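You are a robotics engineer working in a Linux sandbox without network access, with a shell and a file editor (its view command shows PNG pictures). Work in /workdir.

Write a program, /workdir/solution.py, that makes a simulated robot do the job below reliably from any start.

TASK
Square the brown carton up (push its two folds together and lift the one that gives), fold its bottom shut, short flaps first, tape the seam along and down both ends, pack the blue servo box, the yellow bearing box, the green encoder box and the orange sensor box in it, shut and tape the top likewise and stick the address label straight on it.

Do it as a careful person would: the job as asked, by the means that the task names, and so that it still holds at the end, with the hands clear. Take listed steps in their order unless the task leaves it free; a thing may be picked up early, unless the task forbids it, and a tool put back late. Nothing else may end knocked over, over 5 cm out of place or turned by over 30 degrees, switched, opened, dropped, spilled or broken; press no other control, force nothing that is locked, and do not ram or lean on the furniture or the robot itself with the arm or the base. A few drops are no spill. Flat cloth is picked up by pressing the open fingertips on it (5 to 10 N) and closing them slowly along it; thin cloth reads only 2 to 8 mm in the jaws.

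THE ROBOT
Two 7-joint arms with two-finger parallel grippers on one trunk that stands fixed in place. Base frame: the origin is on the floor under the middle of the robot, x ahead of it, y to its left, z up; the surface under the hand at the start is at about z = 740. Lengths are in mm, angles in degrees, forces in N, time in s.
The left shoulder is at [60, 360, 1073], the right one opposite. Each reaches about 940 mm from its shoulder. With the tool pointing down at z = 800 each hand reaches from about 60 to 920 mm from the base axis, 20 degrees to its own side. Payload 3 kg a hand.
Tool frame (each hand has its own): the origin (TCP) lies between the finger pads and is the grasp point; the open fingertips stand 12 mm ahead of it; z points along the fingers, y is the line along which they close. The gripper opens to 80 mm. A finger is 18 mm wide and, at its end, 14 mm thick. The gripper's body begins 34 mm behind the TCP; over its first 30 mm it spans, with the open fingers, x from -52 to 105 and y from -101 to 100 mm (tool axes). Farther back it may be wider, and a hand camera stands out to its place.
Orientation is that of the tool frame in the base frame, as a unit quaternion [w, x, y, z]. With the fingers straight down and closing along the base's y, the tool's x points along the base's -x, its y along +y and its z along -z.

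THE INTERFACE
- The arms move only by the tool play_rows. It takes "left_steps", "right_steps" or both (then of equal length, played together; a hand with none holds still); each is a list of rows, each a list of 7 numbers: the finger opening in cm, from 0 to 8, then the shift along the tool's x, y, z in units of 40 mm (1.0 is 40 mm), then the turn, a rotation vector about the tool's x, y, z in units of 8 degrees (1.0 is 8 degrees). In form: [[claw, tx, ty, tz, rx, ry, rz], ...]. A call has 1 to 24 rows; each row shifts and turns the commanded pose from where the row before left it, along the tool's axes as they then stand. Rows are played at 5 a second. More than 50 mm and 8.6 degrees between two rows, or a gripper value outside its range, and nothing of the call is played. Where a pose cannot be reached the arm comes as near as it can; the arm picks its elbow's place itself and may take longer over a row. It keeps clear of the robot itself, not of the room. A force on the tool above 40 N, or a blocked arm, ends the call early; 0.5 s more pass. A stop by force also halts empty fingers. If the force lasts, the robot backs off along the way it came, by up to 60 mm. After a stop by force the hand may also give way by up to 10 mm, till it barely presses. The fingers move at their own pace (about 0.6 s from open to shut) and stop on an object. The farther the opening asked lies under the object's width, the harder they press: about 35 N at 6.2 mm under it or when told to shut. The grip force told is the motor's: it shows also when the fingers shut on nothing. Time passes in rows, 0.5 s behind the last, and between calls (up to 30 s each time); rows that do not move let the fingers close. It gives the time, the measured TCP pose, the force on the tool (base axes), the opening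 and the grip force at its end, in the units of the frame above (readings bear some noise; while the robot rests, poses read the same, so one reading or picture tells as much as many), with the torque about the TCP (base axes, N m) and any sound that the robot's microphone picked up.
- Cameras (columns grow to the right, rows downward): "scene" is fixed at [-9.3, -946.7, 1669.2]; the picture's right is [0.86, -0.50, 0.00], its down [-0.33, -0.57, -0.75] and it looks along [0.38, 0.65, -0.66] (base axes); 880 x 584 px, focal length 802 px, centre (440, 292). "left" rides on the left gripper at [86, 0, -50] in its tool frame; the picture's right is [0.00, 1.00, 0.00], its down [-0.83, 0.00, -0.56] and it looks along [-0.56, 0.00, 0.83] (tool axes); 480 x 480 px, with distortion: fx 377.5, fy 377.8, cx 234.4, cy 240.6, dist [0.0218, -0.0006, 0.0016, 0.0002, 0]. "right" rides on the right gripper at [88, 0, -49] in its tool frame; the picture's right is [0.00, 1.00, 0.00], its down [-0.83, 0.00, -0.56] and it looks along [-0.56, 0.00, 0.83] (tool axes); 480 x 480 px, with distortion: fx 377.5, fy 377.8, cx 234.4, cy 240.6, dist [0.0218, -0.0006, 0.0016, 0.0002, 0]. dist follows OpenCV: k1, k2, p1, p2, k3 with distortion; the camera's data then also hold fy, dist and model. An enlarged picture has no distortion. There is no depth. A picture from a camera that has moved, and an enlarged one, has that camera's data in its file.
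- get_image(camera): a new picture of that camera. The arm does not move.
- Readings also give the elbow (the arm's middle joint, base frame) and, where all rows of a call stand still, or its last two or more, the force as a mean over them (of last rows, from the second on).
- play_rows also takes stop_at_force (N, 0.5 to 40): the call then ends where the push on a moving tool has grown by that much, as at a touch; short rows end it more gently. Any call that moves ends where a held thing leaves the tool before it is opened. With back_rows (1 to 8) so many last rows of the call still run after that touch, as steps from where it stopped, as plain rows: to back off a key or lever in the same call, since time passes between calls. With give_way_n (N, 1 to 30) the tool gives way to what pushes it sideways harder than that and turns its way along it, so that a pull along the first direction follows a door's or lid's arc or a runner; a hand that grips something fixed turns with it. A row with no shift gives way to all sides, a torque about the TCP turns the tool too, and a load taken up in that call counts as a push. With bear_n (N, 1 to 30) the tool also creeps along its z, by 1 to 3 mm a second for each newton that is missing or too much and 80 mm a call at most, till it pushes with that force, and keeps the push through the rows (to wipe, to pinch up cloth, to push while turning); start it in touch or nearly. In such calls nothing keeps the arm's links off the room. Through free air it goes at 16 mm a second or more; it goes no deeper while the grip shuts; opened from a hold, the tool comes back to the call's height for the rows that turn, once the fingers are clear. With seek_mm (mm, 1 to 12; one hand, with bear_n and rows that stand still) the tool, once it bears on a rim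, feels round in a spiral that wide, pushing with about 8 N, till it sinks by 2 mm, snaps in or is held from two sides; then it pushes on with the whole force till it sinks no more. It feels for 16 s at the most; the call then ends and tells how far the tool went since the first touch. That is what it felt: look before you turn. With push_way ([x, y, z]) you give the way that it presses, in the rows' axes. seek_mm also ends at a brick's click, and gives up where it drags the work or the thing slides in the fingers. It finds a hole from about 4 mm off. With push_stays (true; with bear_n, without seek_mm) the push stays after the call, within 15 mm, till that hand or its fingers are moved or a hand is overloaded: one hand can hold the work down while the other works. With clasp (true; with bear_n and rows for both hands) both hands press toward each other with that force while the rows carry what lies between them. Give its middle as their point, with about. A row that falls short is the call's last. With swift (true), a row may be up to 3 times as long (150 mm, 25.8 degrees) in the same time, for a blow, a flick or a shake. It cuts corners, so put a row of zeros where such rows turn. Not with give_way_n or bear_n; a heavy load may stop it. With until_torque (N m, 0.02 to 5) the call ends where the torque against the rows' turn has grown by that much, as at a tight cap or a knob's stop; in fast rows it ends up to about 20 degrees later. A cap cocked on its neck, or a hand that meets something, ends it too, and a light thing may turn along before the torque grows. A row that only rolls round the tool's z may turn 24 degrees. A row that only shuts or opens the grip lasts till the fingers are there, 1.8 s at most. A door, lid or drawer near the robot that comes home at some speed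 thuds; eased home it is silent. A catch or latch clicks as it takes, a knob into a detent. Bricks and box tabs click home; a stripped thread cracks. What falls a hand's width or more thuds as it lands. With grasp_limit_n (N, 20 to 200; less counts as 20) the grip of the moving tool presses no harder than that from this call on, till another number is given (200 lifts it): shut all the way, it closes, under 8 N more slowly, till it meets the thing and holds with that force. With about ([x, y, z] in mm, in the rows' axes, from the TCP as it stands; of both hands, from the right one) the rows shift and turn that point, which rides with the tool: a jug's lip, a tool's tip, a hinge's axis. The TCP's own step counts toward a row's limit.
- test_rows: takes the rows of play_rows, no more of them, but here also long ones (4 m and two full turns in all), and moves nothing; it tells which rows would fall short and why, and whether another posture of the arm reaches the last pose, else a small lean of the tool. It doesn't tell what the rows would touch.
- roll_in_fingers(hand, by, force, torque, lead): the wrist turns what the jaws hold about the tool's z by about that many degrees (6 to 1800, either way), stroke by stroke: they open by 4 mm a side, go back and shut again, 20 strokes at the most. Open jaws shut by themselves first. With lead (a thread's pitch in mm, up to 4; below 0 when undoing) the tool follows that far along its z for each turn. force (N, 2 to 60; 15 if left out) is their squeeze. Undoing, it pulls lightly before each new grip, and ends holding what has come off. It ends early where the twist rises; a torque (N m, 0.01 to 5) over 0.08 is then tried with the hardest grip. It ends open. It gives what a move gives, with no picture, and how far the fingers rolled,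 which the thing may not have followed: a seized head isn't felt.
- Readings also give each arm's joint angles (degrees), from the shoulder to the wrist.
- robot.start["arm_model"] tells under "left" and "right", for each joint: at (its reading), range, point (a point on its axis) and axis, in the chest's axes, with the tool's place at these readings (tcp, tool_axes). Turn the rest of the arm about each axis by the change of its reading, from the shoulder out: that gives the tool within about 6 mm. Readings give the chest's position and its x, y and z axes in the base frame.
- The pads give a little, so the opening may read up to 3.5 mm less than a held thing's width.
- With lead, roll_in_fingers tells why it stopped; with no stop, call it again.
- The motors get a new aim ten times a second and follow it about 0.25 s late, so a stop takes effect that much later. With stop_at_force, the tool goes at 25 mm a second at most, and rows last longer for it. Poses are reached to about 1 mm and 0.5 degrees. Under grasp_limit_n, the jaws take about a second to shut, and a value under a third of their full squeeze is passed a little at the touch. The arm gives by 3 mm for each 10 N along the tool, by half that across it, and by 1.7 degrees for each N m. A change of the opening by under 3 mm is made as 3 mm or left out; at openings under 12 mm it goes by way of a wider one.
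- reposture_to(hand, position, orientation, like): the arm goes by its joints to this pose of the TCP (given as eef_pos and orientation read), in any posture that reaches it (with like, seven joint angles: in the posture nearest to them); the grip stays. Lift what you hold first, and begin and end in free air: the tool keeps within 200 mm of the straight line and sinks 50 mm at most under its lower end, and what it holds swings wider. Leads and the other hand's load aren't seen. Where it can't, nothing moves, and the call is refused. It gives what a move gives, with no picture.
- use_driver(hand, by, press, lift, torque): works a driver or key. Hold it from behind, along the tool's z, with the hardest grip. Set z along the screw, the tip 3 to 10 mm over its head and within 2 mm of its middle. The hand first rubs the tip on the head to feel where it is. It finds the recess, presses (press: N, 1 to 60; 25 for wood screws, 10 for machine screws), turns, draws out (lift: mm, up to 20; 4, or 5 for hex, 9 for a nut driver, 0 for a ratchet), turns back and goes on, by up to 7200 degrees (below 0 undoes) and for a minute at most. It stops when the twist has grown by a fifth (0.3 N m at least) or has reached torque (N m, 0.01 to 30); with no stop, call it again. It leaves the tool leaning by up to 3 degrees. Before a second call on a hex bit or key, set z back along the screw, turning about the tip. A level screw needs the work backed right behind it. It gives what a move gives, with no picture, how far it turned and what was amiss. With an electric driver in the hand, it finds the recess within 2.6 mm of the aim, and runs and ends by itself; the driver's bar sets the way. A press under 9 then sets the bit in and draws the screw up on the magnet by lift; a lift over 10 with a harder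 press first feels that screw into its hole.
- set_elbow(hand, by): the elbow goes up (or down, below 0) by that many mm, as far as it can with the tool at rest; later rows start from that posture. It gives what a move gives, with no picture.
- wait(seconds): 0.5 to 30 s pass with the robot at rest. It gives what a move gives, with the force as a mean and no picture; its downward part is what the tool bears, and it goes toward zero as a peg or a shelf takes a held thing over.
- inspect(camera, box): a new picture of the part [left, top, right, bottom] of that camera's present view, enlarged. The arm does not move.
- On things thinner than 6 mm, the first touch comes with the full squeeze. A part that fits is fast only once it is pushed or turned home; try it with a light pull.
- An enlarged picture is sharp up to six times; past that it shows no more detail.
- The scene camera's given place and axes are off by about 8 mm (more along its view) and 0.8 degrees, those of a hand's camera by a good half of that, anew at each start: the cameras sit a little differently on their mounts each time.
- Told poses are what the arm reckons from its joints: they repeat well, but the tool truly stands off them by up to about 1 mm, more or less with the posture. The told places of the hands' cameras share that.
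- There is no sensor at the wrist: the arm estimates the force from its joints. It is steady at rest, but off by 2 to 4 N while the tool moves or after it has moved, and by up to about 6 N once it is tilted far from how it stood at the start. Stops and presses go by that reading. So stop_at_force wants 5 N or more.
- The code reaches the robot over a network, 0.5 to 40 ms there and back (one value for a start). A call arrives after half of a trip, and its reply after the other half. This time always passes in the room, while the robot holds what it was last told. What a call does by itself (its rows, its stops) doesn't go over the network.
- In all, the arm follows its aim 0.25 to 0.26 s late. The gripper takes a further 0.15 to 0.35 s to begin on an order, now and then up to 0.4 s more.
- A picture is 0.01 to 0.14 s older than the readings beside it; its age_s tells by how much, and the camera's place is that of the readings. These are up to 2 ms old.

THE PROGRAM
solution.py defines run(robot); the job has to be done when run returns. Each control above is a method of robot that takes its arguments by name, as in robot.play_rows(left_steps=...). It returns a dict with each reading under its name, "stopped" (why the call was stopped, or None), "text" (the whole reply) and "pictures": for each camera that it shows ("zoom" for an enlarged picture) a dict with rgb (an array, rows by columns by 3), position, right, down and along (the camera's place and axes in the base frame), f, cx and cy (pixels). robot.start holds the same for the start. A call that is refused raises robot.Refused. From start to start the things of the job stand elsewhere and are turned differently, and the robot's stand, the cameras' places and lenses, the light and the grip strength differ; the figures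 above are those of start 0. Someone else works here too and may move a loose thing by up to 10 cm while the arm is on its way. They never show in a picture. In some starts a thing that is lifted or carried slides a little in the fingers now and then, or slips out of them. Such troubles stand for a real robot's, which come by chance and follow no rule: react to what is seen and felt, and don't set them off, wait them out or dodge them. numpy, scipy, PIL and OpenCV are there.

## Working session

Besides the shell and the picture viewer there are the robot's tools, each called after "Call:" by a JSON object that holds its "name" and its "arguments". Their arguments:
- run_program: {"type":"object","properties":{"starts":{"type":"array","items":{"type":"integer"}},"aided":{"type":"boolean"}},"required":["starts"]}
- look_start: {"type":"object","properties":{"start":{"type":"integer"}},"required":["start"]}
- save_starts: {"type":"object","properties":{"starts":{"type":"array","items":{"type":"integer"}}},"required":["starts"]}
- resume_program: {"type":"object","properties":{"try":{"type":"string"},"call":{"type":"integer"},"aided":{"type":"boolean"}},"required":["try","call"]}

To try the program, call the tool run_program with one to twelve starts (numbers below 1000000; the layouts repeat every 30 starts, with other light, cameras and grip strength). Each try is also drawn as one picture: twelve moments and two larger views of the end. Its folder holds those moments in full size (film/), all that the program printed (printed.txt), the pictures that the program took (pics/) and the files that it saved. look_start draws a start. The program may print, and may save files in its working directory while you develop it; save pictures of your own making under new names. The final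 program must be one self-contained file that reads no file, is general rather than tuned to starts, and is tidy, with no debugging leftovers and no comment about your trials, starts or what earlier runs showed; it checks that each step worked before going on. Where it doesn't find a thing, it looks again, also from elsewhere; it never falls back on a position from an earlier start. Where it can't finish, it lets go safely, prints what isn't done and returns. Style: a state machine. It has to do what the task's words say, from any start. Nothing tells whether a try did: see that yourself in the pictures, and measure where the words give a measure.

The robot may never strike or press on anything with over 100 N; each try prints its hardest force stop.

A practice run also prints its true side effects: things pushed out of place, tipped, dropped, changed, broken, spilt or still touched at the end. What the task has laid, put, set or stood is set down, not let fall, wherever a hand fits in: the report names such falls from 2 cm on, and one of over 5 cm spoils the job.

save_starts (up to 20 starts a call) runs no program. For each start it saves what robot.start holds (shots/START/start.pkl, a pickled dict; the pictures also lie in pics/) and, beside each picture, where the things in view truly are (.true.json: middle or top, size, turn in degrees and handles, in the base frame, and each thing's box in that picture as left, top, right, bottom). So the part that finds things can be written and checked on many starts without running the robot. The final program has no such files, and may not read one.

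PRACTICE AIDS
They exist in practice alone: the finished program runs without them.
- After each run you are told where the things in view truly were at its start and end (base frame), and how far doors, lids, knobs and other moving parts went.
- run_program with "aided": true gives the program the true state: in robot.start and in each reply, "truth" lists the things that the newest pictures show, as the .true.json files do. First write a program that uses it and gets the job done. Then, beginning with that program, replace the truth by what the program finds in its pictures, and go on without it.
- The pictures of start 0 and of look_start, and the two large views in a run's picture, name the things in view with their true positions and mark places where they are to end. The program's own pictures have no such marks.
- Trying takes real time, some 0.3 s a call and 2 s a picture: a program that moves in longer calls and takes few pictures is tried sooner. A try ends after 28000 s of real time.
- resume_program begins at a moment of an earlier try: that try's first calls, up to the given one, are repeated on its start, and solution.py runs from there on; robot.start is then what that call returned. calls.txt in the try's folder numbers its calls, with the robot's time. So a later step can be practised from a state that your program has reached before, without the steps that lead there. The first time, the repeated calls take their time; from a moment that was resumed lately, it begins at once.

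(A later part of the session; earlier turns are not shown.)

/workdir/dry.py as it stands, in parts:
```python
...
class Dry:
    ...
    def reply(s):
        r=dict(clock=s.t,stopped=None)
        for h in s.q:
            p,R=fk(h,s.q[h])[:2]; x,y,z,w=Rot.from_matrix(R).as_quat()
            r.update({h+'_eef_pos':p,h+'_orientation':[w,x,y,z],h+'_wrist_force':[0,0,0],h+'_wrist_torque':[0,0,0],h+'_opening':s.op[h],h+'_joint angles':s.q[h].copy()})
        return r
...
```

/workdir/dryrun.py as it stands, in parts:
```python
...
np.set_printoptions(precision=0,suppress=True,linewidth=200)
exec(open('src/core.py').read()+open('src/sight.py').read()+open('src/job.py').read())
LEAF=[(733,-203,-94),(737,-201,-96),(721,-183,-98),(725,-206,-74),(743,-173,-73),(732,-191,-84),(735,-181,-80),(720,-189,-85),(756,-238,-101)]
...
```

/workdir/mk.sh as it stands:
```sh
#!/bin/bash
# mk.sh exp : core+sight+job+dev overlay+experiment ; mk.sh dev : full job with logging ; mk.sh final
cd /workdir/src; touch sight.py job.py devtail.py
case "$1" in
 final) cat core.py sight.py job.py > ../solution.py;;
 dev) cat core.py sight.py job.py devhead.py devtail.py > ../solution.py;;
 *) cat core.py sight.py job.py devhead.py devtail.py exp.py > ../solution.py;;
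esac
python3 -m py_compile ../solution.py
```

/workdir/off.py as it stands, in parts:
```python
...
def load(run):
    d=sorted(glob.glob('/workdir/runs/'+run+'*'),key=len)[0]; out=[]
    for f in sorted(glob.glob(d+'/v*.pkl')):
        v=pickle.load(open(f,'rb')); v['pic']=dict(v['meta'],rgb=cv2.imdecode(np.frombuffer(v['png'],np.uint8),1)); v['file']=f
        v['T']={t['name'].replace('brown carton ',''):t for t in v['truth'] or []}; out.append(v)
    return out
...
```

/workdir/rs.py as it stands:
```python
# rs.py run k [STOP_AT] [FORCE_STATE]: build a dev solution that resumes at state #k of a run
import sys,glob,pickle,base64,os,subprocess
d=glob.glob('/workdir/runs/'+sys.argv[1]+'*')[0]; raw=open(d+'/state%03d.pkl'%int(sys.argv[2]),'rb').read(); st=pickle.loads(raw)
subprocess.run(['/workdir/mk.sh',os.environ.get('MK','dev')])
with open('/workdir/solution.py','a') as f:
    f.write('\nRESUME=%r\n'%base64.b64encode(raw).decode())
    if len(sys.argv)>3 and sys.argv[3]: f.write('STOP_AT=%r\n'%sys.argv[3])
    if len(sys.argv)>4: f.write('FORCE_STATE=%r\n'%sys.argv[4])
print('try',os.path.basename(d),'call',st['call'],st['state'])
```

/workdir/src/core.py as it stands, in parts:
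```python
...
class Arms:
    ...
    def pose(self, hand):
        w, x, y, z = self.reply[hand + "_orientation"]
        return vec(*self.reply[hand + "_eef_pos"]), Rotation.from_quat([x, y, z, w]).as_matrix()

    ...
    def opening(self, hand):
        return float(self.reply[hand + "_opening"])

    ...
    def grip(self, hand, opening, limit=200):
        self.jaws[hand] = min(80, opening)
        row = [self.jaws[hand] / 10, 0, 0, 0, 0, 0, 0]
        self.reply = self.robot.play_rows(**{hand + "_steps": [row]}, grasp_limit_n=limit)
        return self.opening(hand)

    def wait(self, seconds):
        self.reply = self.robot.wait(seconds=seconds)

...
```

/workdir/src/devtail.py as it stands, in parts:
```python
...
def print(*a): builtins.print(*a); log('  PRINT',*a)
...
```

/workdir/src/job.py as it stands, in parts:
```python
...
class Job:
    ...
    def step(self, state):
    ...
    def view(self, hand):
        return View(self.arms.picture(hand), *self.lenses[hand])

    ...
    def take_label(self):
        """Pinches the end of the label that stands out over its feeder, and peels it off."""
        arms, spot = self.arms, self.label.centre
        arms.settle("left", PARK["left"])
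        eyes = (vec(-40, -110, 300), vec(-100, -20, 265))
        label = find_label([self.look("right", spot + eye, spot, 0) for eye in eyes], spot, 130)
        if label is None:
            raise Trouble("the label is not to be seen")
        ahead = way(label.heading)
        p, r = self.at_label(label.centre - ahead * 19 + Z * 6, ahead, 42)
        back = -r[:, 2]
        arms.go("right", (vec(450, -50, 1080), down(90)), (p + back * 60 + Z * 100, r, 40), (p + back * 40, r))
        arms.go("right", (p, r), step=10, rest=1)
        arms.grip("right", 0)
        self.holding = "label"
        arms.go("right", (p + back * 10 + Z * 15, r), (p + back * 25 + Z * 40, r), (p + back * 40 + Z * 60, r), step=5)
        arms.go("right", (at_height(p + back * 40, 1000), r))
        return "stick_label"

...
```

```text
truly, at the end (base frame, mm): brown carton middle [389.0, -132.0, 792.0], turned 39.0 degrees; address label middle [476.0, -237.0, 845.0], turned 129.0 degrees; red tape gun middle [445.0, -532.0, 769.0], turned 12.0 degrees; brown carton left top flap middle [386.0, -240.0, 838.0], turned to 91.3 degrees (shut 90.0, open 0.0); brown carton back top flap middle [468.0, -226.0, 843.0], turned to 90.2 degrees (shut 90.0, open 0.0); hose board middle [380.0, 720.0, 744.0], turned -90.0 degrees; brown carton left wall middle [354.0, -266.0, 792.0], turned to 89.4 degrees (shut 90.0, open 0.0); brown carton back wall middle [493.0, -258.0, 792.0], turned to 90.6 degrees (shut 90.0, open 0.0)
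truly, parts that move: brown carton back top flap turns from 90 (shut) to 0 (open) degrees: 0 at the start, -94.1 to 90.4 on the way, 90.2 at the end; brown carton right top flap turns from 90 (shut) to 0 (open) degrees: -0 at the start, -0.1 to 150.2 on the way, 90.6 at the end; brown carton back wall turns from 90 (shut) to 0 (open) degrees: 178 at the start, 45 to 178 on the way, 90.6 at the end; brown carton right wall turns from 90 (shut) to 0 (open) degrees: 2 at the start, 2 to 135 on the way, 89.4 at the end; brown carton back bottom flap turns from 90 (shut) to 0 (open) degrees: 0 at the start, 0 to 90.4 on the way, 90 at the end; brown carton right bottom flap turns from 90 (shut) to 0 (open) degrees: -0 at the start, -0 to 152.7 on the way, 89.7 at the end; brown carton left top flap turns from 90 (shut) to 0 (open) degrees: 0 at the start, 0 to 153.7 on the way, 91.3 at the end; brown carton left wall turns from 90 (shut) to 0 (open) degrees: 2 at the start, 2 to 135 on the way, 89.4 at the end
The carton is packed, taped and labelled.

start 130: the program ran to its end; ended at 1186 s after 549 calls; force stops 1, the hardest at 40 N; side effects: none; picture: runs/079_start130/film.png
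truly, at the start (base frame, mm): blue servo box middle [441.0, 177.0, 769.0], turned -103.0 degrees; brown carton inside top [438.0, -123.0, 823.0], turned -90.0 degrees; yellow bearing box middle [419.0, 85.0, 763.0], turned -103.0 degrees; green encoder box middle [357.0, 197.0, 766.0], turned -103.0 degrees; orange sensor box middle [336.0, 104.0, 767.0], turned -103.0 degrees; address label middle [536.0, 146.0, 815.0], turned -93.0 degrees; label feeder middle [581.0, 144.0, 777.0], turned -93.0 degrees; carton leaflet middle [766.0, -191.0, 873.0], turned -91.0 degrees; brown carton back top flap middle [575.0, -283.0, 751.0], turned to 0.0 degrees (shut 90.0, open 0.0); brown carton right top flap middle [571.0, -313.0, 745.0], turned to -0.0 degrees (shut 90.0, open 0.0); brown carton back wall middle [483.0, -283.0, 751.0], turned to 178.0 degrees (shut 90.0, open 0.0); picking board middle [384.0, 144.0, 744.0], turned -103.0 degrees; brown carton right wall middle [483.0, -313.0, 745.0], turned to 2.0 degrees (shut 90.0, open 0.0); brown carton front top flap middle [574.0, -123.0, 742.0], turned to 0.0 degrees (shut 90.0, open 0.0); brown carton back bottom flap middle [392.0, -283.0, 751.0], turned to 0.0 degrees (shut 90.0, open 0.0); brown carton left top flap middle [570.0, -93.0, 748.0], turned to 0.0 degrees (shut 90.0, open 0.0)
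truly, at the end (base frame, mm): brown carton middle [385.0, -132.0, 792.0], turned 40.0 degrees; address label middle [473.0, -239.0, 845.0], turned 131.0 degrees; red tape gun middle [432.0, -563.0, 769.0], turned 19.0 degrees; green hose plug middle [406.0, 492.0, 756.0], turned 0.0 degrees; blue hose plug middle [365.0, 492.0, 756.0], turned 0.0 degrees; red hose plug middle [447.0, 492.0, 756.0], turned 0.0 degrees; yellow hose plug middle [324.0, 492.0, 756.0], turned 0.0 degrees; brown carton left top flap middle [384.0, -240.0, 838.0], turned to 91.1 degrees (shut 90.0, open 0.0); brown carton back top flap middle [465.0, -225.0, 843.0], turned to 90.2 degrees (shut 90.0, open 0.0); hose board middle [380.0, 720.0, 744.0], turned -90.0 degrees; brown carton left wall middle [353.0, -266.0, 792.0], turned to 89.8 degrees (shut 90.0, open 0.0); brown carton back wall middle [491.0, -256.0, 792.0], turned to 90.2 degrees (shut 90.0, open 0.0); air test panel middle [563.0, 720.0, 761.0], turned -90.0 degrees
truly, parts that move: brown carton back top flap turns from 90 (shut) to 0 (open) degrees: 0 at the start, -94.1 to 90.3 on the way, 90.2 at the end; brown carton right top flap turns from 90 (shut) to 0 (open) degrees: -0 at the start, -0.3 to 151.1 on the way, 90.3 at the end; brown carton back wall turns from 90 (shut) to 0 (open) degrees: 178 at the start, 45 to 178 on the way, 90.2 at the end; brown carton right wall turns from 90 (shut) to 0 (open) degrees: 2 at the start, 2 to 135 on the way, 89.8 at the end; brown carton front top flap turns from 90 (shut) to 0 (open) degrees: 0 at the start, -93.8 to 90.3 on the way, 90.3 at the end; brown carton back bottom flap turns from 90 (shut) to 0 (open) degrees: 0 at the start, -0.1 to 90.3 on the way, 90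 at the end; brown carton left top flap turns from 90 (shut) to 0 (open) degrees: 0 at the start, 0 to 153.2 on the way, 91.1 at the end; brown carton right bottom flap turns from 90 (shut) to 0 (open) degrees: -0 at the start, -0 to 153.7 on the way, 89.7 at the end
The carton is packed, taped and labelled.

start 131: the program ran to its end; ended at 1248 s after 584 calls; force stops 0; side effects: none; picture: runs/079_start131/film.png
truly, at the start (base frame, mm): blue servo box middle [438.0, 195.0, 769.0], turned -99.0 degrees; brown carton inside top [338.0, -120.0, 823.0], turned -76.0 degrees; yellow bearing box middle [423.0, 102.0, 763.0], turned -99.0 degrees; green encoder box middle [353.0, 209.0, 766.0], turned -99.0 degrees; orange sensor box middle [338.0, 115.0, 767.0], turned -99.0 degrees; address label middle [572.0, 121.0, 815.0], turned -105.0 degrees; label feeder middle [616.0, 110.0, 777.0], turned -105.0 degrees; brown carton back top flap middle [508.0, -243.0, 751.0], turned to 0.0 degrees (shut 90.0, open 0.0); brown carton right top flap middle [511.0, -273.0, 745.0], turned to -0.0 degrees (shut 90.0, open 0.0); brown carton back wall middle [419.0, -264.0, 751.0], turned to 178.0 degrees (shut 90.0, open 0.0); picking board middle [384.0, 159.0, 744.0], turned -99.0 degrees; brown carton right wall middle [426.0, -294.0, 745.0], turned to 2.0 degrees (shut 90.0, open 0.0); brown carton back bottom flap middle [331.0, -286.0, 751.0], turned to 0.0 degrees (shut 90.0, open 0.0); carton leaflet middle [771.0, -208.0, 873.0], turned -94.0 degrees; brown carton right bottom flap middle [342.0, -315.0, 745.0], turned to -0.0 degrees (shut 90.0, open 0.0); brown carton front top flap middle [470.0, -87.0, 742.0], turned to 0.0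 degrees (shut 90.0, open 0.0)
truly, at the end (base frame, mm): brown carton middle [384.0, -136.0, 792.0], turned 38.0 degrees; address label middle [479.0, -236.0, 845.0], turned 130.0 degrees; red tape gun middle [463.0, -498.0, 769.0], turned -6.0 degrees; green hose plug middle [406.0, 492.0, 756.0], turned 0.0 degrees; blue hose plug middle [365.0, 492.0, 756.0], turned 0.0 degrees; red hose plug middle [447.0, 492.0, 756.0], turned 0.0 degrees; yellow hose plug middle [324.0, 492.0, 756.0], turned 0.0 degrees; brown carton left top flap middle [380.0, -244.0, 839.0], turned to 90.6 degrees (shut 90.0, open 0.0); brown carton back top flap middle [463.0, -231.0, 843.0], turned to 90.1 degrees (shut 90.0, open 0.0); hose board middle [380.0, 720.0, 744.0], turned -90.0 degrees; brown carton back wall middle [488.0, -263.0, 792.0], turned to 90.8 degrees (shut 90.0, open 0.0); brown carton left wall middle [349.0, -269.0, 792.0], turned to 89.2 degrees (shut 90.0, open 0.0); air test panel middle [563.0, 720.0, 761.0], turned -90.0 degrees; brown carton front top flap middle [410.0, -168.0, 843.0], turned to 90.3 degrees (shut 90.0, open 0.0)
truly, parts that move: brown carton back top flap turns from 90 (shut) to 0 (open) degrees: 0 at the start, -93.9 to 90.3 on the way, 90.1 at the end; brown carton right top flap turns from 90 (shut) to 0 (open) degrees: -0 at the start, -0.4 to 152.2 on the way, 90.4 at the end; brown carton back wall turns from 90 (shut) to 0 (open) degrees: 178 at the start, 45 to 178 on the way, 90.8 at the end; brown carton right wall turns from 90 (shut) to 0 (open) degrees: 2 at the start, 2 to 135 on the way, 89.2 at the end; brown carton back bottom flap turns from 90 (shut) to 0 (open) degrees: 0 at the start, 0 to 90.3 on the way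, 90 at the end; brown carton right bottom flap turns from 90 (shut) to 0 (open) degrees: -0 at the start, -0 to 152 on the way, 89.7 at the end; brown carton front top flap turns from 90 (shut) to 0 (open) degrees: 0 at the start, -93.6 to 90.3 on the way, 90.3 at the end; brown carton left top flap turns from 90 (shut) to 0 (open) degrees: 0 at the start, 0 to 152.6 on the way, 90.6 at the end
pick_box: it is no longer where it was seen
The carton is packed, taped and labelled.
```

```bash
cd /workdir && cp solution.py old/final_079.py && ls runs/079_start120 runs/079_start120/film && ls runs/079_start120/pics | wc -l && ls runs/079_start120/pics | tail -8 && grep -n -i "stop" runs/079_start126/calls.txt runs/079_start130/calls.txt | head -40; head -c 600 runs/079_start126/calls.txt
```

```text
runs/079_start120:
calls.txt
film
film.png
pics
printed.txt
solution.py

runs/079_start120/film:
00_0s.png
01_52s.png
02_93s.png
03_138s.png
04_193s.png
05_269s.png
06_376s.png
07_531s.png
08_746s.png
09_877s.png
10_1025s.png
11_1180s.png
210
591_left.json
591_left.png
592_right.json
592_right.png
595_right.json
595_right.png
598_right.json
598_right.png
1 1.2 s play_rows
2 3.5 s play_rows
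3 6.6 s play_rows
4 6.6 s get_image
5 9.5 s play_rows
6 9.5 s get_image
7 12.2 s play_rows
8 12.2 s get_image
9 15.1 s play_rows
10 15.1 s get_image
11 18.4 s play_rows
12 22.1 s play_rows
13 22.1 s get_image
14 25.1 s play_rows
15 25.1 s get_image
16 27.8 s play_rows
17 27.8 s get_image
18 30.7 s play_rows
19 30.7 s get_image
20 34.4 s play_rows
21 47.4 s reposture_to
22 48.4 s play_rows
23 50.8 s reposture_to
24 52.5 s play_rows
25 52.5 s get_image
26 52.5 s get_image
27 59.4 s play_rows
28 60.5 s play_rows
29 62.0 s play_rows
30 65.3 s play_rows
31 66.5 s
```

View /workdir/runs/079_start124/film.png

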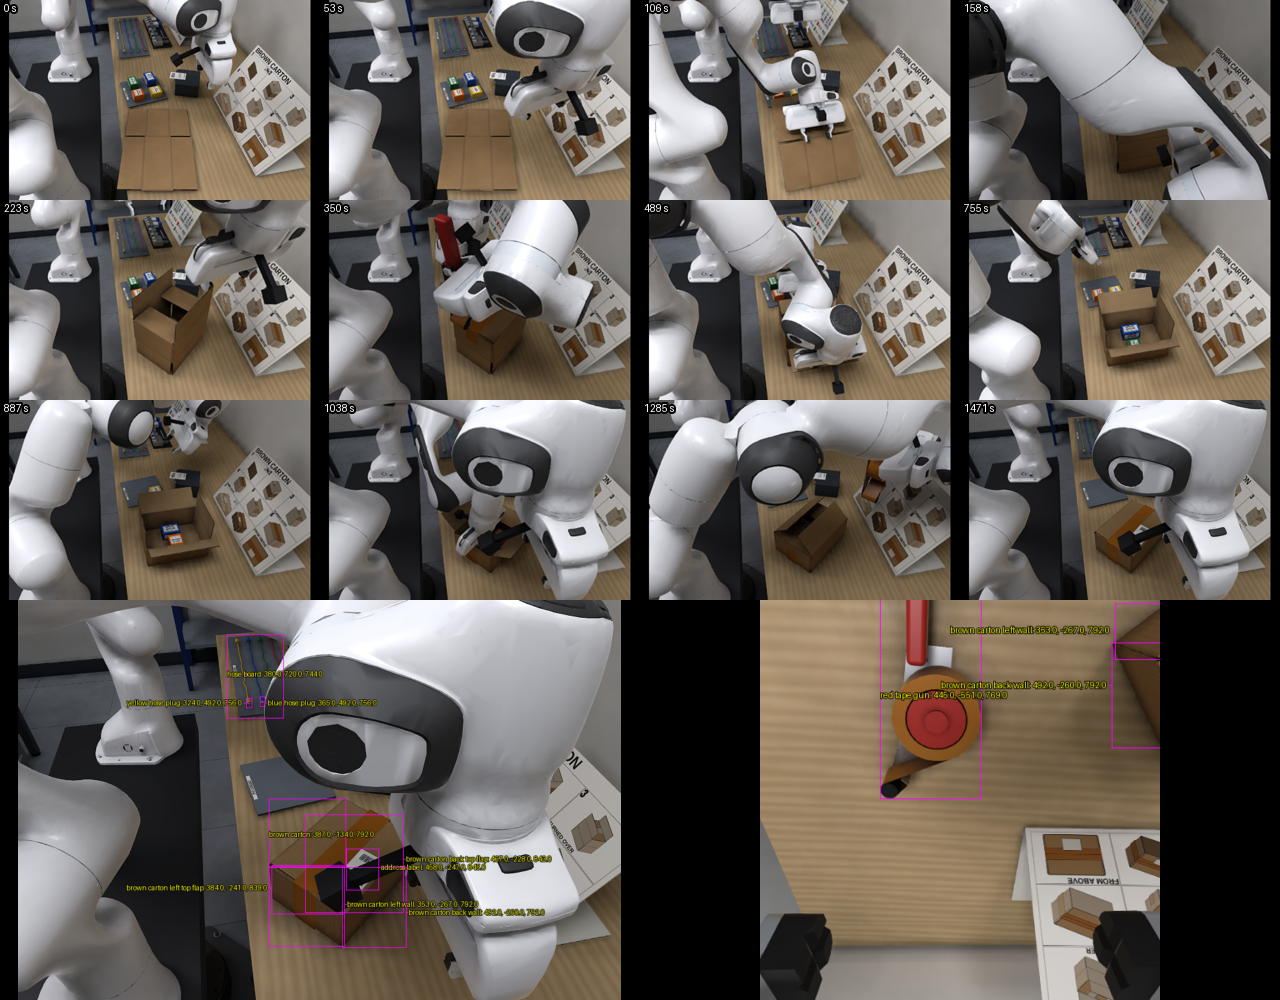

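```bash
cd /workdir && ls runs/079_start120/pics | grep png | tr '\n' ' '; cat runs/079_start120/pics/598_right.json; echo; sed -n 540,560p runs/079_start120/calls.txt
```

```text
000_left.png 000_right.png 000_scene.png 005_left.png 007_left.png 010_left.png 012_left.png 016_right.png 019_right.png 021_right.png 024_right.png 031_left.png 032_right.png 045_left.png 046_right.png 071_left.png 072_right.png 091_left.png 092_right.png 105_left.png 106_right.png 119_left.png 120_right.png 133_left.png 134_right.png 138_right.png 141_right.png 144_right.png 190_left.png 191_right.png 194_left.png 197_right.png 203_left.png 204_right.png 213_left.png 214_right.png 230_left.png 231_right.png 247_left.png 248_right.png 258_left.png 259_right.png 263_right.png 266_right.png 269_right.png 273_right.png 290_left.png 291_right.png 295_right.png 298_right.png 301_right.png 306_right.png 309_right.png 312_right.png 315_right.png 333_left.png 334_right.png 339_right.png 342_right.png 345_right.png 349_right.png 352_right.png 355_right.png 358_right.png 375_left.png 376_right.png 381_right.png 384_right.png 387_right.png 391_right.png 394_right.png 397_right.png 400_right.png 418_left.png 419_right.png 423_right.png 427_right.png 430_right.png 435_left.png 436_right.png 447_left.png 448_right.png 460_left.png 461_right.png 473_left.png 474_right.png 485_left.png 486_right.png 489_right.png 493_right.png 496_right.png 537_left.png 538_right.png 542_left.png 545_right.png 550_left.png 551_right.png 554_right.png 557_right.png 561_right.png 564_right.png 591_left.png 592_right.png 595_right.png 598_right.png {"position": [482.1, -368.6, 1144.6], "right": [-0.0028, 0.9177, 0.3973], "down": [0.9915, -0.0492, 0.1206], "along": [0.1302, 0.3942, -0.9097], "f": 377.5, "cx": 234.4, "cy": 240.6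, "fy": 377.8, "dist": [0.0218, -0.0006, 0.0016, 0.0002, 0], "model": "radial", "age_s": 0.121}
540 1169.3 s reposture_to
541 1170.3 s play_rows
542 1170.3 s get_image
543 1172.7 s wait
544 1173.4 s play_rows
545 1176.3 s reposture_to
546 1177.0 s play_rows
547 1178.8 s reposture_to
548 1179.6 s reposture_to
549 1180.3 s reposture_to
```

```bash
cd /workdir && cat > ends.py <<'E'
# ends.py RUN [first count]: per try, the hand cameras' views of bottom tape, packed boxes, top tape and label
import sys,glob,json,cv2,numpy as np,re
rows=[]
ds=sorted(glob.glob('runs/'+sys.argv[1]+'*'),key=lambda d:int(d.split('start')[-1]))
if len(sys.argv)>2: ds=ds[int(sys.argv[2]):][:int(sys.argv[3])]
S=250
for d in ds:
    P=[(f[:-5]+'.png',json.load(open(f))) for f in sorted(glob.glob(d+'/pics/*.json'),key=lambda f:int(f.split('/')[-1].split('_')[0])) if 'true' not in f]
    def last(hand,pos,r=45):
        c=[f for f,j in P if hand in f.split('/')[-1] and np.linalg.norm(np.array(j['position'][:2])-pos[:2])<r and abs(j['position'][2]-pos[2])<4]
        return c[-1] if c else None
    a=np.radians(40); u=np.array([np.cos(a),np.sin(a),0]); v=np.array([-u[1],u[0],0]); c=np.array([440,-200,0.])
    fs=[last(h,c+e*(215*u+110*v)+[0,0,z],60) for z in(1161,1082.5) for h,e in(('left',1),('right',-1))]
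    fs.insert(2,last('right',np.array([520,-270,1122.5]),125)); fs.append(P[-1][0])
    ims=[cv2.resize(cv2.imread(f)[20:380,60:420],(S,S),interpolation=cv2.INTER_AREA) if f else np.zeros((S,S,3),np.uint8) for f in fs]
    r=np.hstack(ims); cv2.putText(r,d.split('start')[-1],(4,20),0,.7,(0,255,255),2); rows.append(r)
cv2.imwrite('m.png',np.vstack(rows))
E
python3 ends.py 079 0 6; cp m.png m1.png; python3 ends.py 079 6 6; cp m.png m2.png
```

```text
(no output)
```

View /workdir/m1.png

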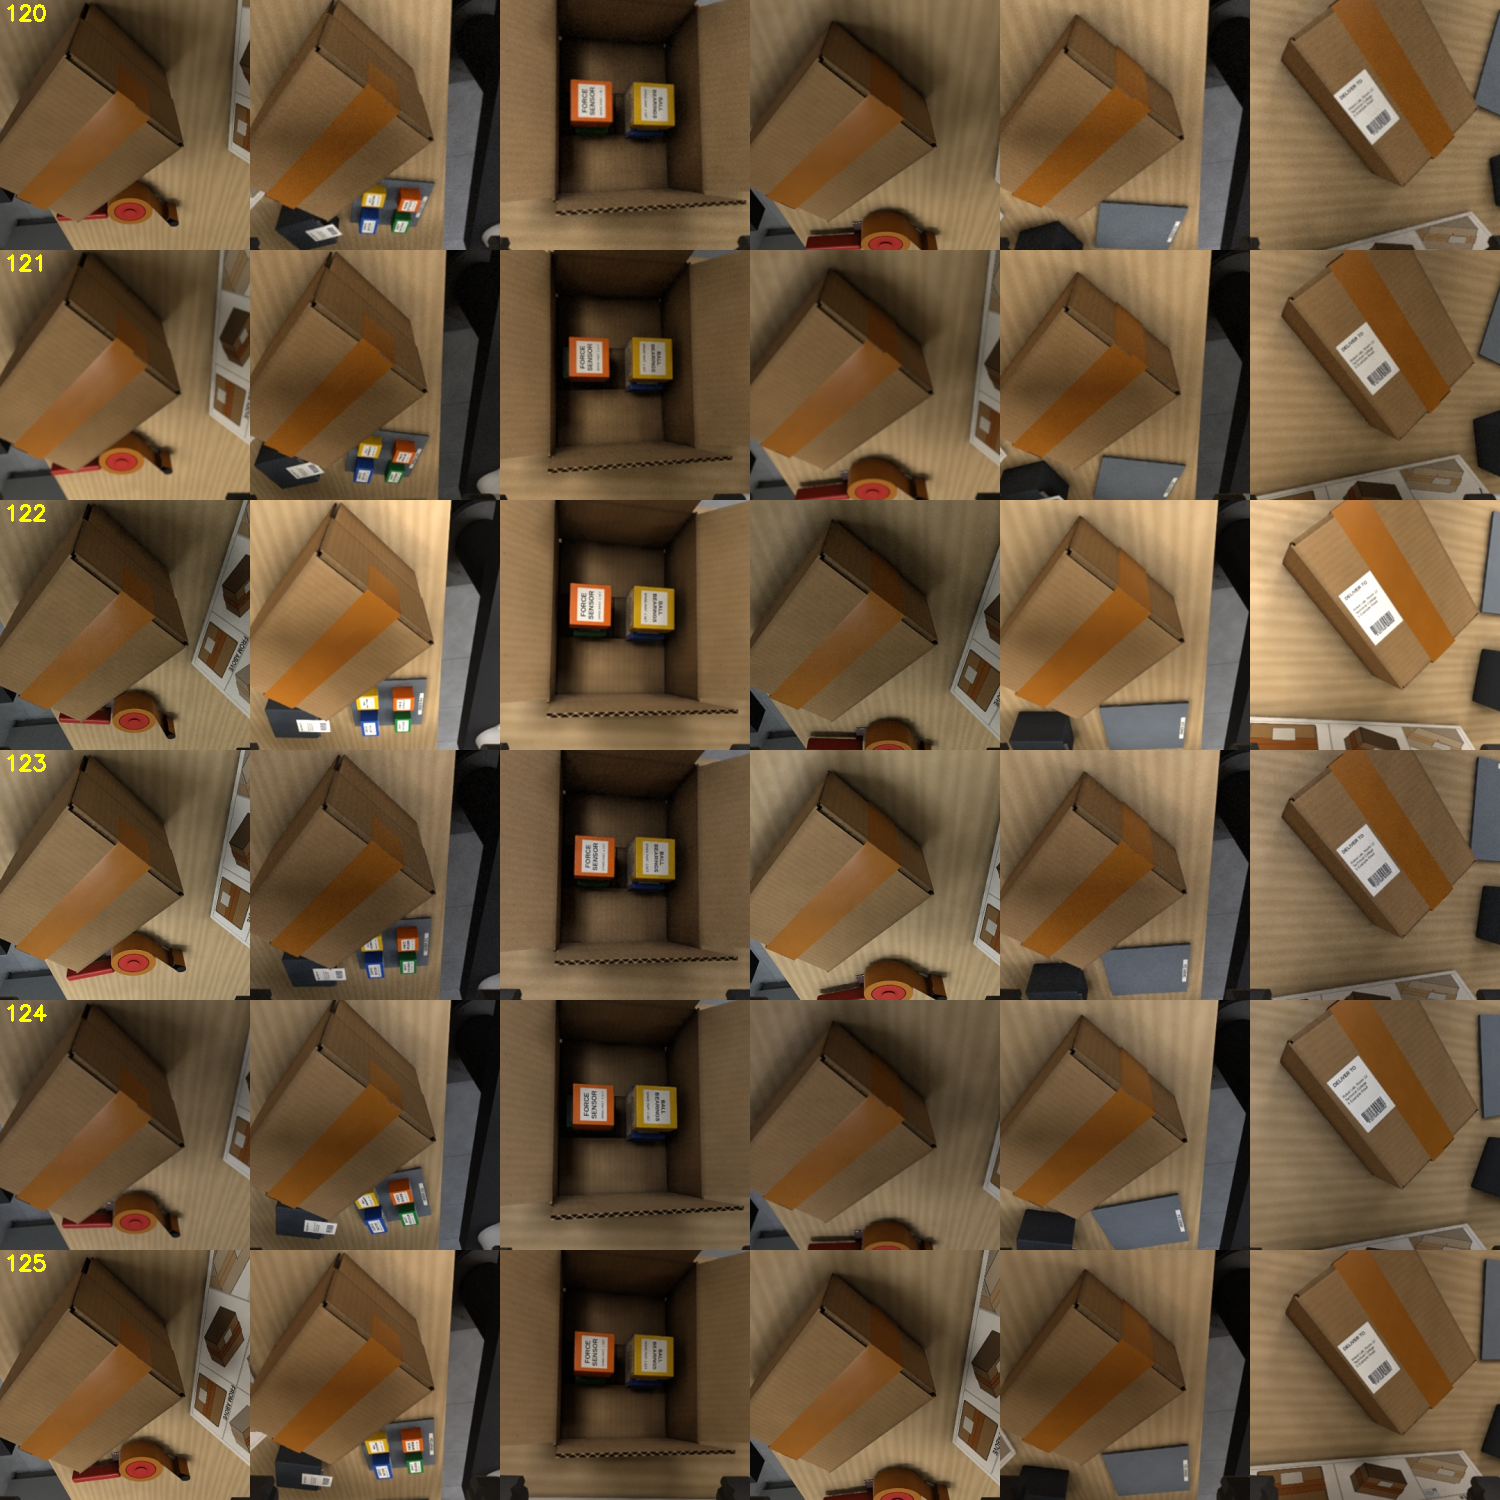

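View /workdir/m2.png

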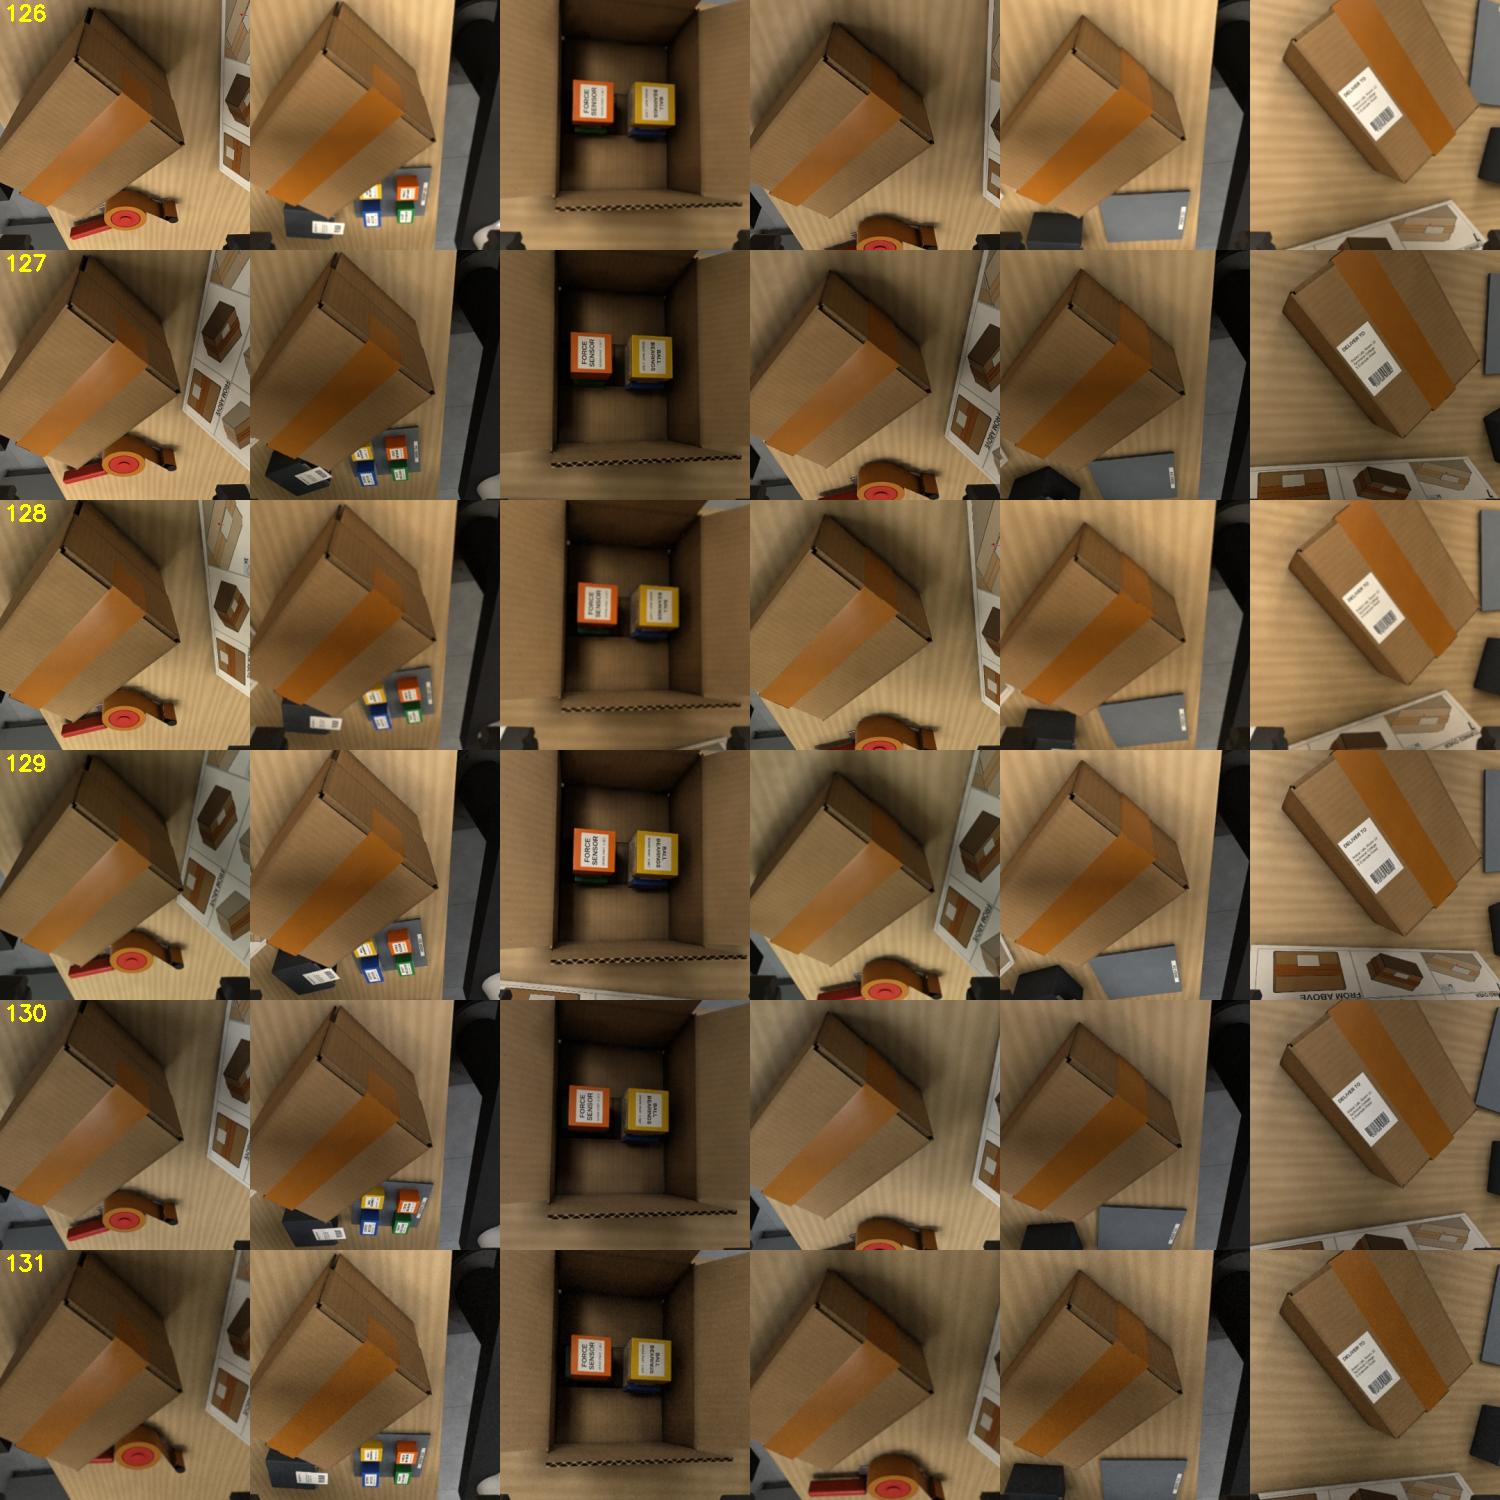

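```bash
cd /workdir && python3 - <<'E'
import numpy as np
T={}
for s in (120,122,125,126,127,129,130):
    L=[l.split() for l in open(f'runs/079_start{s}/calls.txt')]
    t=np.array([float(l[1]) for l in L]); T[s]=(np.diff(np.r_[0,t]),[' '.join(l[3:]) for l in L],t)
print(set(n for s in T for n in T[s][1]))
for i in range(505,525): print(i+1,T[120][1][i],[round(T[s][0][i],1) for s in T])
E
grep -h "take_label" runs/074_start54/log.txt | cut -c1-200; grep -h "take_label.* Gr" runs/07[24]*/log.txt | cut -c1-130; grep -h -B1 "take_label" runs/074_start54/log.txt | grep -i "label v"
```

```text
{'get_image', 'reposture_to', 'play_rows', 'wait'}
506 get_image [np.float64(0.1), np.float64(0.0), np.float64(0.0), np.float64(0.0), np.float64(0.0), np.float64(0.0), np.float64(0.1)]
507 reposture_to [np.float64(1.2), np.float64(1.3), np.float64(1.2), np.float64(1.3), np.float64(1.2), np.float64(1.2), np.float64(1.3)]
508 play_rows [np.float64(1.0), np.float64(0.9), np.float64(0.9), np.float64(0.9), np.float64(1.0), np.float64(0.9), np.float64(0.9)]
509 get_image [np.float64(0.0), np.float64(0.0), np.float64(0.0), np.float64(0.0), np.float64(0.0), np.float64(0.0), np.float64(0.0)]
510 play_rows [np.float64(5.4), np.float64(5.4), np.float64(5.6), np.float64(5.3), np.float64(5.6), np.float64(5.7), np.float64(5.7)]
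511 play_rows [np.float64(1.5), np.float64(1.5), np.float64(1.5), np.float64(1.6), np.float64(1.5), np.float64(1.5), np.float64(1.5)]
512 play_rows [np.float64(1.2), np.float64(1.1), np.float64(1.1), np.float64(1.3), np.float64(1.6), np.float64(1.1), np.float64(1.3)]
513 play_rows [np.float64(4.5), np.float64(4.5), np.float64(4.5), np.float64(4.5), np.float64(4.5), np.float64(4.5), np.float64(4.7)]
514 play_rows [np.float64(0.9), np.float64(1.0), np.float64(0.9), np.float64(0.9), np.float64(0.9), np.float64(0.9), np.float64(0.9)]
515 play_rows [np.float64(4.5), np.float64(3.9), np.float64(3.7), np.float64(3.7), np.float64(4.7), np.float64(4.5), np.float64(4.1)]
516 reposture_to [np.float64(1.1), np.float64(1.0), np.float64(1.1), np.float64(1.0), np.float64(1.1), np.float64(1.0), np.float64(1.1)]
517 play_rows [np.float64(1.5), np.float64(1.5), np.float64(1.5), np.float64(1.6), np.float64(1.5), np.float64(1.5), np.float64(1.5)]
518 play_rows [np.float64(4.3), np.float64(4.3), np.float64(4.3), np.float64(4.3), np.float64(4.3), np.float64(4.3), np.float64(4.4)]
519 play_rows [np.float64(1.1), np.float64(1.1), np.float64(1.1), np.float64(1.1), np.float64(1.1), np.float64(1.1), np.float64(1.1)]
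520 play_rows [np.float64(4.4), np.float64(4.3), np.float64(4.4), np.float64(4.3), np.float64(4.3), np.float64(4.3), np.float64(4.3)]
521 play_rows [np.float64(1.9), np.float64(1.9), np.float64(1.9), np.float64(1.9), np.float64(1.9), np.float64(1.9), np.float64(2.0)]
522 play_rows [np.float64(2.2), np.float64(2.4), np.float64(2.1), np.float64(2.1), np.float64(2.2), np.float64(2.3), np.float64(2.1)]
523 play_rows [np.float64(0.7), np.float64(0.6), np.float64(0.7), np.float64(0.7), np.float64(0.9), np.float64(0.9), np.float64(0.7)]
524 play_rows [np.float64(1.7), np.float64(1.7), np.float64(1.7), np.float64(1.7), np.float64(1.7), np.float64(1.7), np.float64(2.0)]
525 play_rows [np.float64(2.1), np.float64(2.2), np.float64(2.1), np.float64(2.1), np.float64(2.4), np.float64(2.3), np.float64(2.1)]
== #62 take_label t=1096 call 501 cpu 177
1098.8 take_label:1341 Sl [ 400  560 1120] e [-0.6  0.4  0.2] F [-0.9 -1.2 -1.3] op 79.9 q [-30, -29, -1, 140, 0, 69, -30]
1109.3 take_label:1349 r [505 146 856] e [-0.5  0.3 -0.1] F [-0.9  0.8  0.2] op 39.9 q [51, 36, 5, 106, -78, 47, 37]
1110.8 take_label:1350 r [534 140 830] e [ 0.2 -0.4 -0.3] F [-0.9  1.4  0.3] op 39.9 q [50, 41, 4, 102, -80, 45, 37]
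1112.0 take_label:1351 Gr [534 140 830] e [ 0.  -0.   3.6] F [-2.   0.5  0.5] op 0.3 gf 30.4 q [50, 40, 4, 102, -80, 45, 37]
1116.5 take_label:1353 r [505 146 916] e [-1.9  0.4  2.9] F [ 0.7  0.2 -1. ] op 0.3 q [50, 29, 7, 108, -73, 49, 30]
1117.4 take_label:1354 r [ 505  146 1000] e [-1.9  0.6  2.9] F [-1.   0.8 -0.9] op 0.3 q [49, 21, 9, 108, -66, 52, 21]
1318.4 take_label:1351 Gr [495  66 830] e [-2.1  0.8  3.6] F [-0.3  0.9 -2.3] op 0.4 gf 45.3 q [34, 29, 13, 122, -114, 34, 48]
1162.1 take_label:1351 Gr [524 130 830] e [-4.5  1.6  3.4] F [-0.1  0.  -1.3] op 0.3 gf 28.8 q [51, 41, 6, 101, -71, 54, 39]
1330.2 take_label:1351 Gr [557 165 830] e [-1.8  1.3  3.7] F [-3.5 -0.3  5.4] op 0.3 gf 40.4 q [52, 48, 4, 88, -68, 55, 33]
1180.5 take_label:1351 Gr [543 105 830] e [0.1 0.2 2.7] F [-3.9  2.   6.2] op 0.4 gf 26.8 q [39, 36, 4, 108, -123, 20, 47]
1295.5 take_label:1351 Gr [530 117 830] e [-0.5  0.5  4. ] F [-1.4 -2.1  4. ] op 0.3 gf 44.2 q [41, 36, 5, 110, -110, 27, 42]
1173.6 take_label:1351 Gr [507 148 830] e [0.5 0.3 3.3] F [-0.1  0.8  6.7] op 0.4 gf 43.0 q [49, 38, 6, 106, -87, 42, 38]
1227.0 take_label:1351 Gr [545 129 830] e [-0.9  1.2  3.4] F [-1.6 -1.   4.8] op 0.3 gf 20.8 q [47, 41, 7, 100, -78, 48, 37]
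1241.7 take_label:1351 Gr [512 125 830] e [-0.8 -0.4  3.7] F [0.3 2.8 2.8] op 0.3 gf 34.2 q [43, 35, 7, 111, -104, 32, 42]
1272.6 take_label:1351 Gr [519 103 830] e [-0.6 -0.1  1.5] F [-3.3 -3.4  5.6] op 0.4 gf 26.0 q [38, 34, 8, 113, -116, 26, 45]
1243.3 take_label:1351 Gr [494  71 830] e [-1.5  0.8  3.5] F [-2.3 -0.2  8.9] op 0.3 gf 26.7 q [36, 29, 12, 121, -112, 34, 48]
1123.4 take_label:1351 Gr [540  85 830] e [-0.1 -0.1  3.8] F [0.4 3.8 7.2] op 0.4 gf 37.9 q [38, 34, 7, 113, -107, 31, 43]
1123.4 take_label:1351 Gr [534  96 830] e [0.6 0.8 3.3] F [-3.4  1.1  2.4] op 0.4 gf 20.9 q [33, 35, 10, 109, -139, 17, 53]
1119.5 take_label:1351 Gr [554 142 830] e [-1.5  1.   4.4] F [-2.  -2.   9.1] op 0.3 gf 22.9 q [48, 42, 4, 100, -82, 42, 35]
1274.0 take_label:1351 Gr [524 160 830] e [-2.   1.4  3.6] F [-5.9  2.6  7.4] op 0.2 gf 36.8 q [55, 48, 4, 88, -60, 64, 38]
1312.6 take_label:1351 Gr [551 137 830] e [0.6 0.6 2.8] F [-1.5 -0.5  8.4] op 0.3 gf 44.0 q [46, 40, 4, 102, -89, 37, 36]
1206.3 take_label:1351 Gr [496  99 830] e [-0.   0.1  2.3] F [ 0.8 -2.   7. ] op 0.3 gf 21.7 q [44, 32, 8, 116, -94, 40, 44]
1131.9 take_label:1351 Gr [488 121 830] e [-0.5  0.6  4. ] F [-3.2  3.1  5.5] op 0.4 gf 38.5 q [48, 34, 8, 112, -87, 45, 43]
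1112.0 take_label:1351 Gr [534 140 830] e [ 0.  -0.   3.6] F [-2.   0.5  0.5] op 0.3 gf 30.4 q [50, 40, 4, 102, -80, 45, 37]
1122.6 take_label:1351 Gr [546 106 830] e [-0.3  0.6  4.3] F [-2.9 -3.   9.1] op 0.3 gf 43.8 q [41, 36, 5, 109, -102, 31, 41]
1129.3 take_label:1351 Gr [556 114 830] e [-0.2  0.1  3.5] F [-1.6 -4.2  5.7] op 0.2 gf 41.1 q [40, 38, 4, 106, -110, 25, 40]
  LABEL v96 None  | true [561.0, 134.0, 815.0] h-101.0 tilt 0
  LABEL v98 [561.3 134.9 815.5] h-10.6 tilt 0 0.90 | true [561.0, 134.0, 815.0] h-101.0 tilt 0
```

```bash
cd /workdir && python3 - <<'E'
s=open('src/job.py').read()
s=s.replace('label.centre - ahead * 19 + Z * 6, ahead, 42)','label.centre - ahead * 19 + Z * 9.5, ahead, 42)')
open('src/job.py','w').write(s)
s=open('src/core.py').read()
s=s.replace('''grasp_limit_n=limit)
        return self.opening(hand)''','''grasp_limit_n=limit)
        if self.reply["stopped"]:
            self.aim[hand] = self.pose(hand)
        return self.opening(hand)''')
open('src/core.py','w').write(s)
E
cat > src/exp.py <<'E'
def experiment(job,state):
    job.step('take_label'); job.view('right'); job.arms.wait(1); job.view('right')
    job.step('stick_label'); job.step('survey'); job.step('check_label')
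E
MK=exp python3 rs.py 074_start54 62; grep -n "Gr\|stopped" runs/074_start54/log.txt | tail -5 | cut -c1-200
```

```text
try 074_start54 call 501 take_label
611:  ?? stopped in row 9 (right hand) the force on the tool changed by as much as was asked; the commanded pose now lies on the row's line, as far along as the tool got
612:  stopped: stopped in row 9 (right hand): the force on the tool changed by as much as was asked; the commanded pose now lies on the row's line, as far along as the tool got
616:  ?? stopped in row 8 (right hand) the force on the tool changed by as much as was asked; the commanded pose now lies on the row's line, as far along as the tool got
617:  stopped: stopped in row 8 (right hand): the force on the tool changed by as much as was asked; the commanded pose now lies on the row's line, as far along as the tool got
637:1174.8 recover:781 Gr [ 536 -333 1069] e [-0.  -0.2 -0.2] F [-1.3 -1.5 -0.5] op 79.9 gf 0.1 q [-6, 6, 1, 111, 18, 94, -14]
```

Call:
{"name": "resume_program", "arguments": {"try": "074_start54", "call": 501, "aided": true}}

```text
start 54: the program ran to its end; ended at 1170 s after 43 calls; force stops 0; side effects: none; picture: runs/080_start54/film.png
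truly, at the start (base frame, mm): blue servo box middle [416.0, 183.0, 769.0], turned -80.0 degrees; brown carton inside top [406.0, -133.0, 823.0], turned -100.0 degrees; yellow bearing box middle [432.0, 89.0, 763.0], turned -80.0 degrees; green encoder box middle [331.0, 169.0, 766.0], turned -80.0 degrees; orange sensor box middle [347.0, 75.0, 767.0], turned -80.0 degrees; address label middle [561.0, 134.0, 815.0], turned -101.0 degrees; label feeder middle [605.0, 125.0, 777.0], turned -101.0 degrees; picking board middle [376.0, 131.0, 744.0], turned -80.0 degrees; brown carton back top flap middle [514.0, -313.0, 751.0], turned to 0.0 degrees (shut 90.0, open 0.0); carton leaflet middle [794.0, -182.0, 873.0], turned -88.0 degrees; brown carton right top flap middle [505.0, -342.0, 745.0], turned to -0.0 degrees (shut 90.0, open 0.0); brown carton front top flap middle [540.0, -156.0, 742.0], turned to 0.0 degrees (shut 90.0, open 0.0); brown carton back wall middle [424.0, -298.0, 751.0], turned to 178.0 degrees (shut 90.0, open 0.0); brown carton left top flap middle [541.0, -125.0, 748.0], turned to 0.0 degrees (shut 90.0, open 0.0); brown carton right wall middle [419.0, -328.0, 745.0], turned to 2.0 degrees (shut 90.0, open 0.0); brown carton left wall middle [455.0, -111.0, 748.0], turned to 2.0 degrees (shut 90.0, open 0.0)
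truly, at the end (base frame, mm): brown carton middle [384.0, -132.0, 792.0], turned 39.0 degrees; address label middle [561.0, 134.0, 815.0], turned -101.0 degrees; brown carton back top flap middle [463.0, -226.0, 843.0], turned to 90.3 degrees (shut 90.0, open 0.0); brown carton back wall middle [488.0, -258.0, 792.0], turned to 90.5 degrees (shut 90.0, open 0.0); brown carton left top flap middle [381.0, -240.0, 838.0], turned to 91.1 degrees (shut 90.0, open 0.0); brown carton right top flap middle [491.0, -150.0, 839.0], turned to 90.6 degrees (shut 90.0, open 0.0); brown carton front top flap middle [410.0, -163.0, 843.0], turned to 90.3 degrees (shut 90.0, open 0.0); brown carton left wall middle [350.0, -266.0, 792.0], turned to 89.5 degrees (shut 90.0, open 0.0); brown carton right wall middle [523.0, -124.0, 792.0], turned to 89.5 degrees (shut 90.0, open 0.0); red tape gun middle [464.0, -522.0, 769.0], turned 1.0 degrees; carton leaflet middle [794.0, -182.0, 873.0], turned -88.0 degrees; picking board middle [376.0, 131.0, 744.0], turned -80.0 degrees; label feeder middle [605.0, 125.0, 777.0], turned -101.0 degrees
truly, parts that move: brown carton back top flap turns from 90 (shut) to 0 (open) degrees: 0 at the start, -94.2 to 90.4 on the way, 90.3 at the end; brown carton right top flap turns from 90 (shut) to 0 (open) degrees: -0 at the start, -0.3 to 149.1 on the way, 90.6 at the end; brown carton front top flap turns from 90 (shut) to 0 (open) degrees: 0 at the start, -93.9 to 90.4 on the way, 90.3 at the end; brown carton back wall turns from 90 (shut) to 0 (open) degrees: 178 at the start, 45 to 178 on the way, 90.5 at the end; brown carton left top flap turns from 90 (shut) to 0 (open) degrees: 0 at the start, 0 to 153.1 on the way, 91.1 at the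 end; brown carton right wall turns from 90 (shut) to 0 (open) degrees: 2 at the start, 2 to 135 on the way, 89.5 at the end; brown carton left wall turns from 90 (shut) to 0 (open) degrees: 2 at the start, 2 to 135 on the way, 89.5 at the end; brown carton left bottom flap turns from 90 (shut) to 0 (open) degrees: 0 at the start, 0 to 148.1 on the way, 89.7 at the end
```

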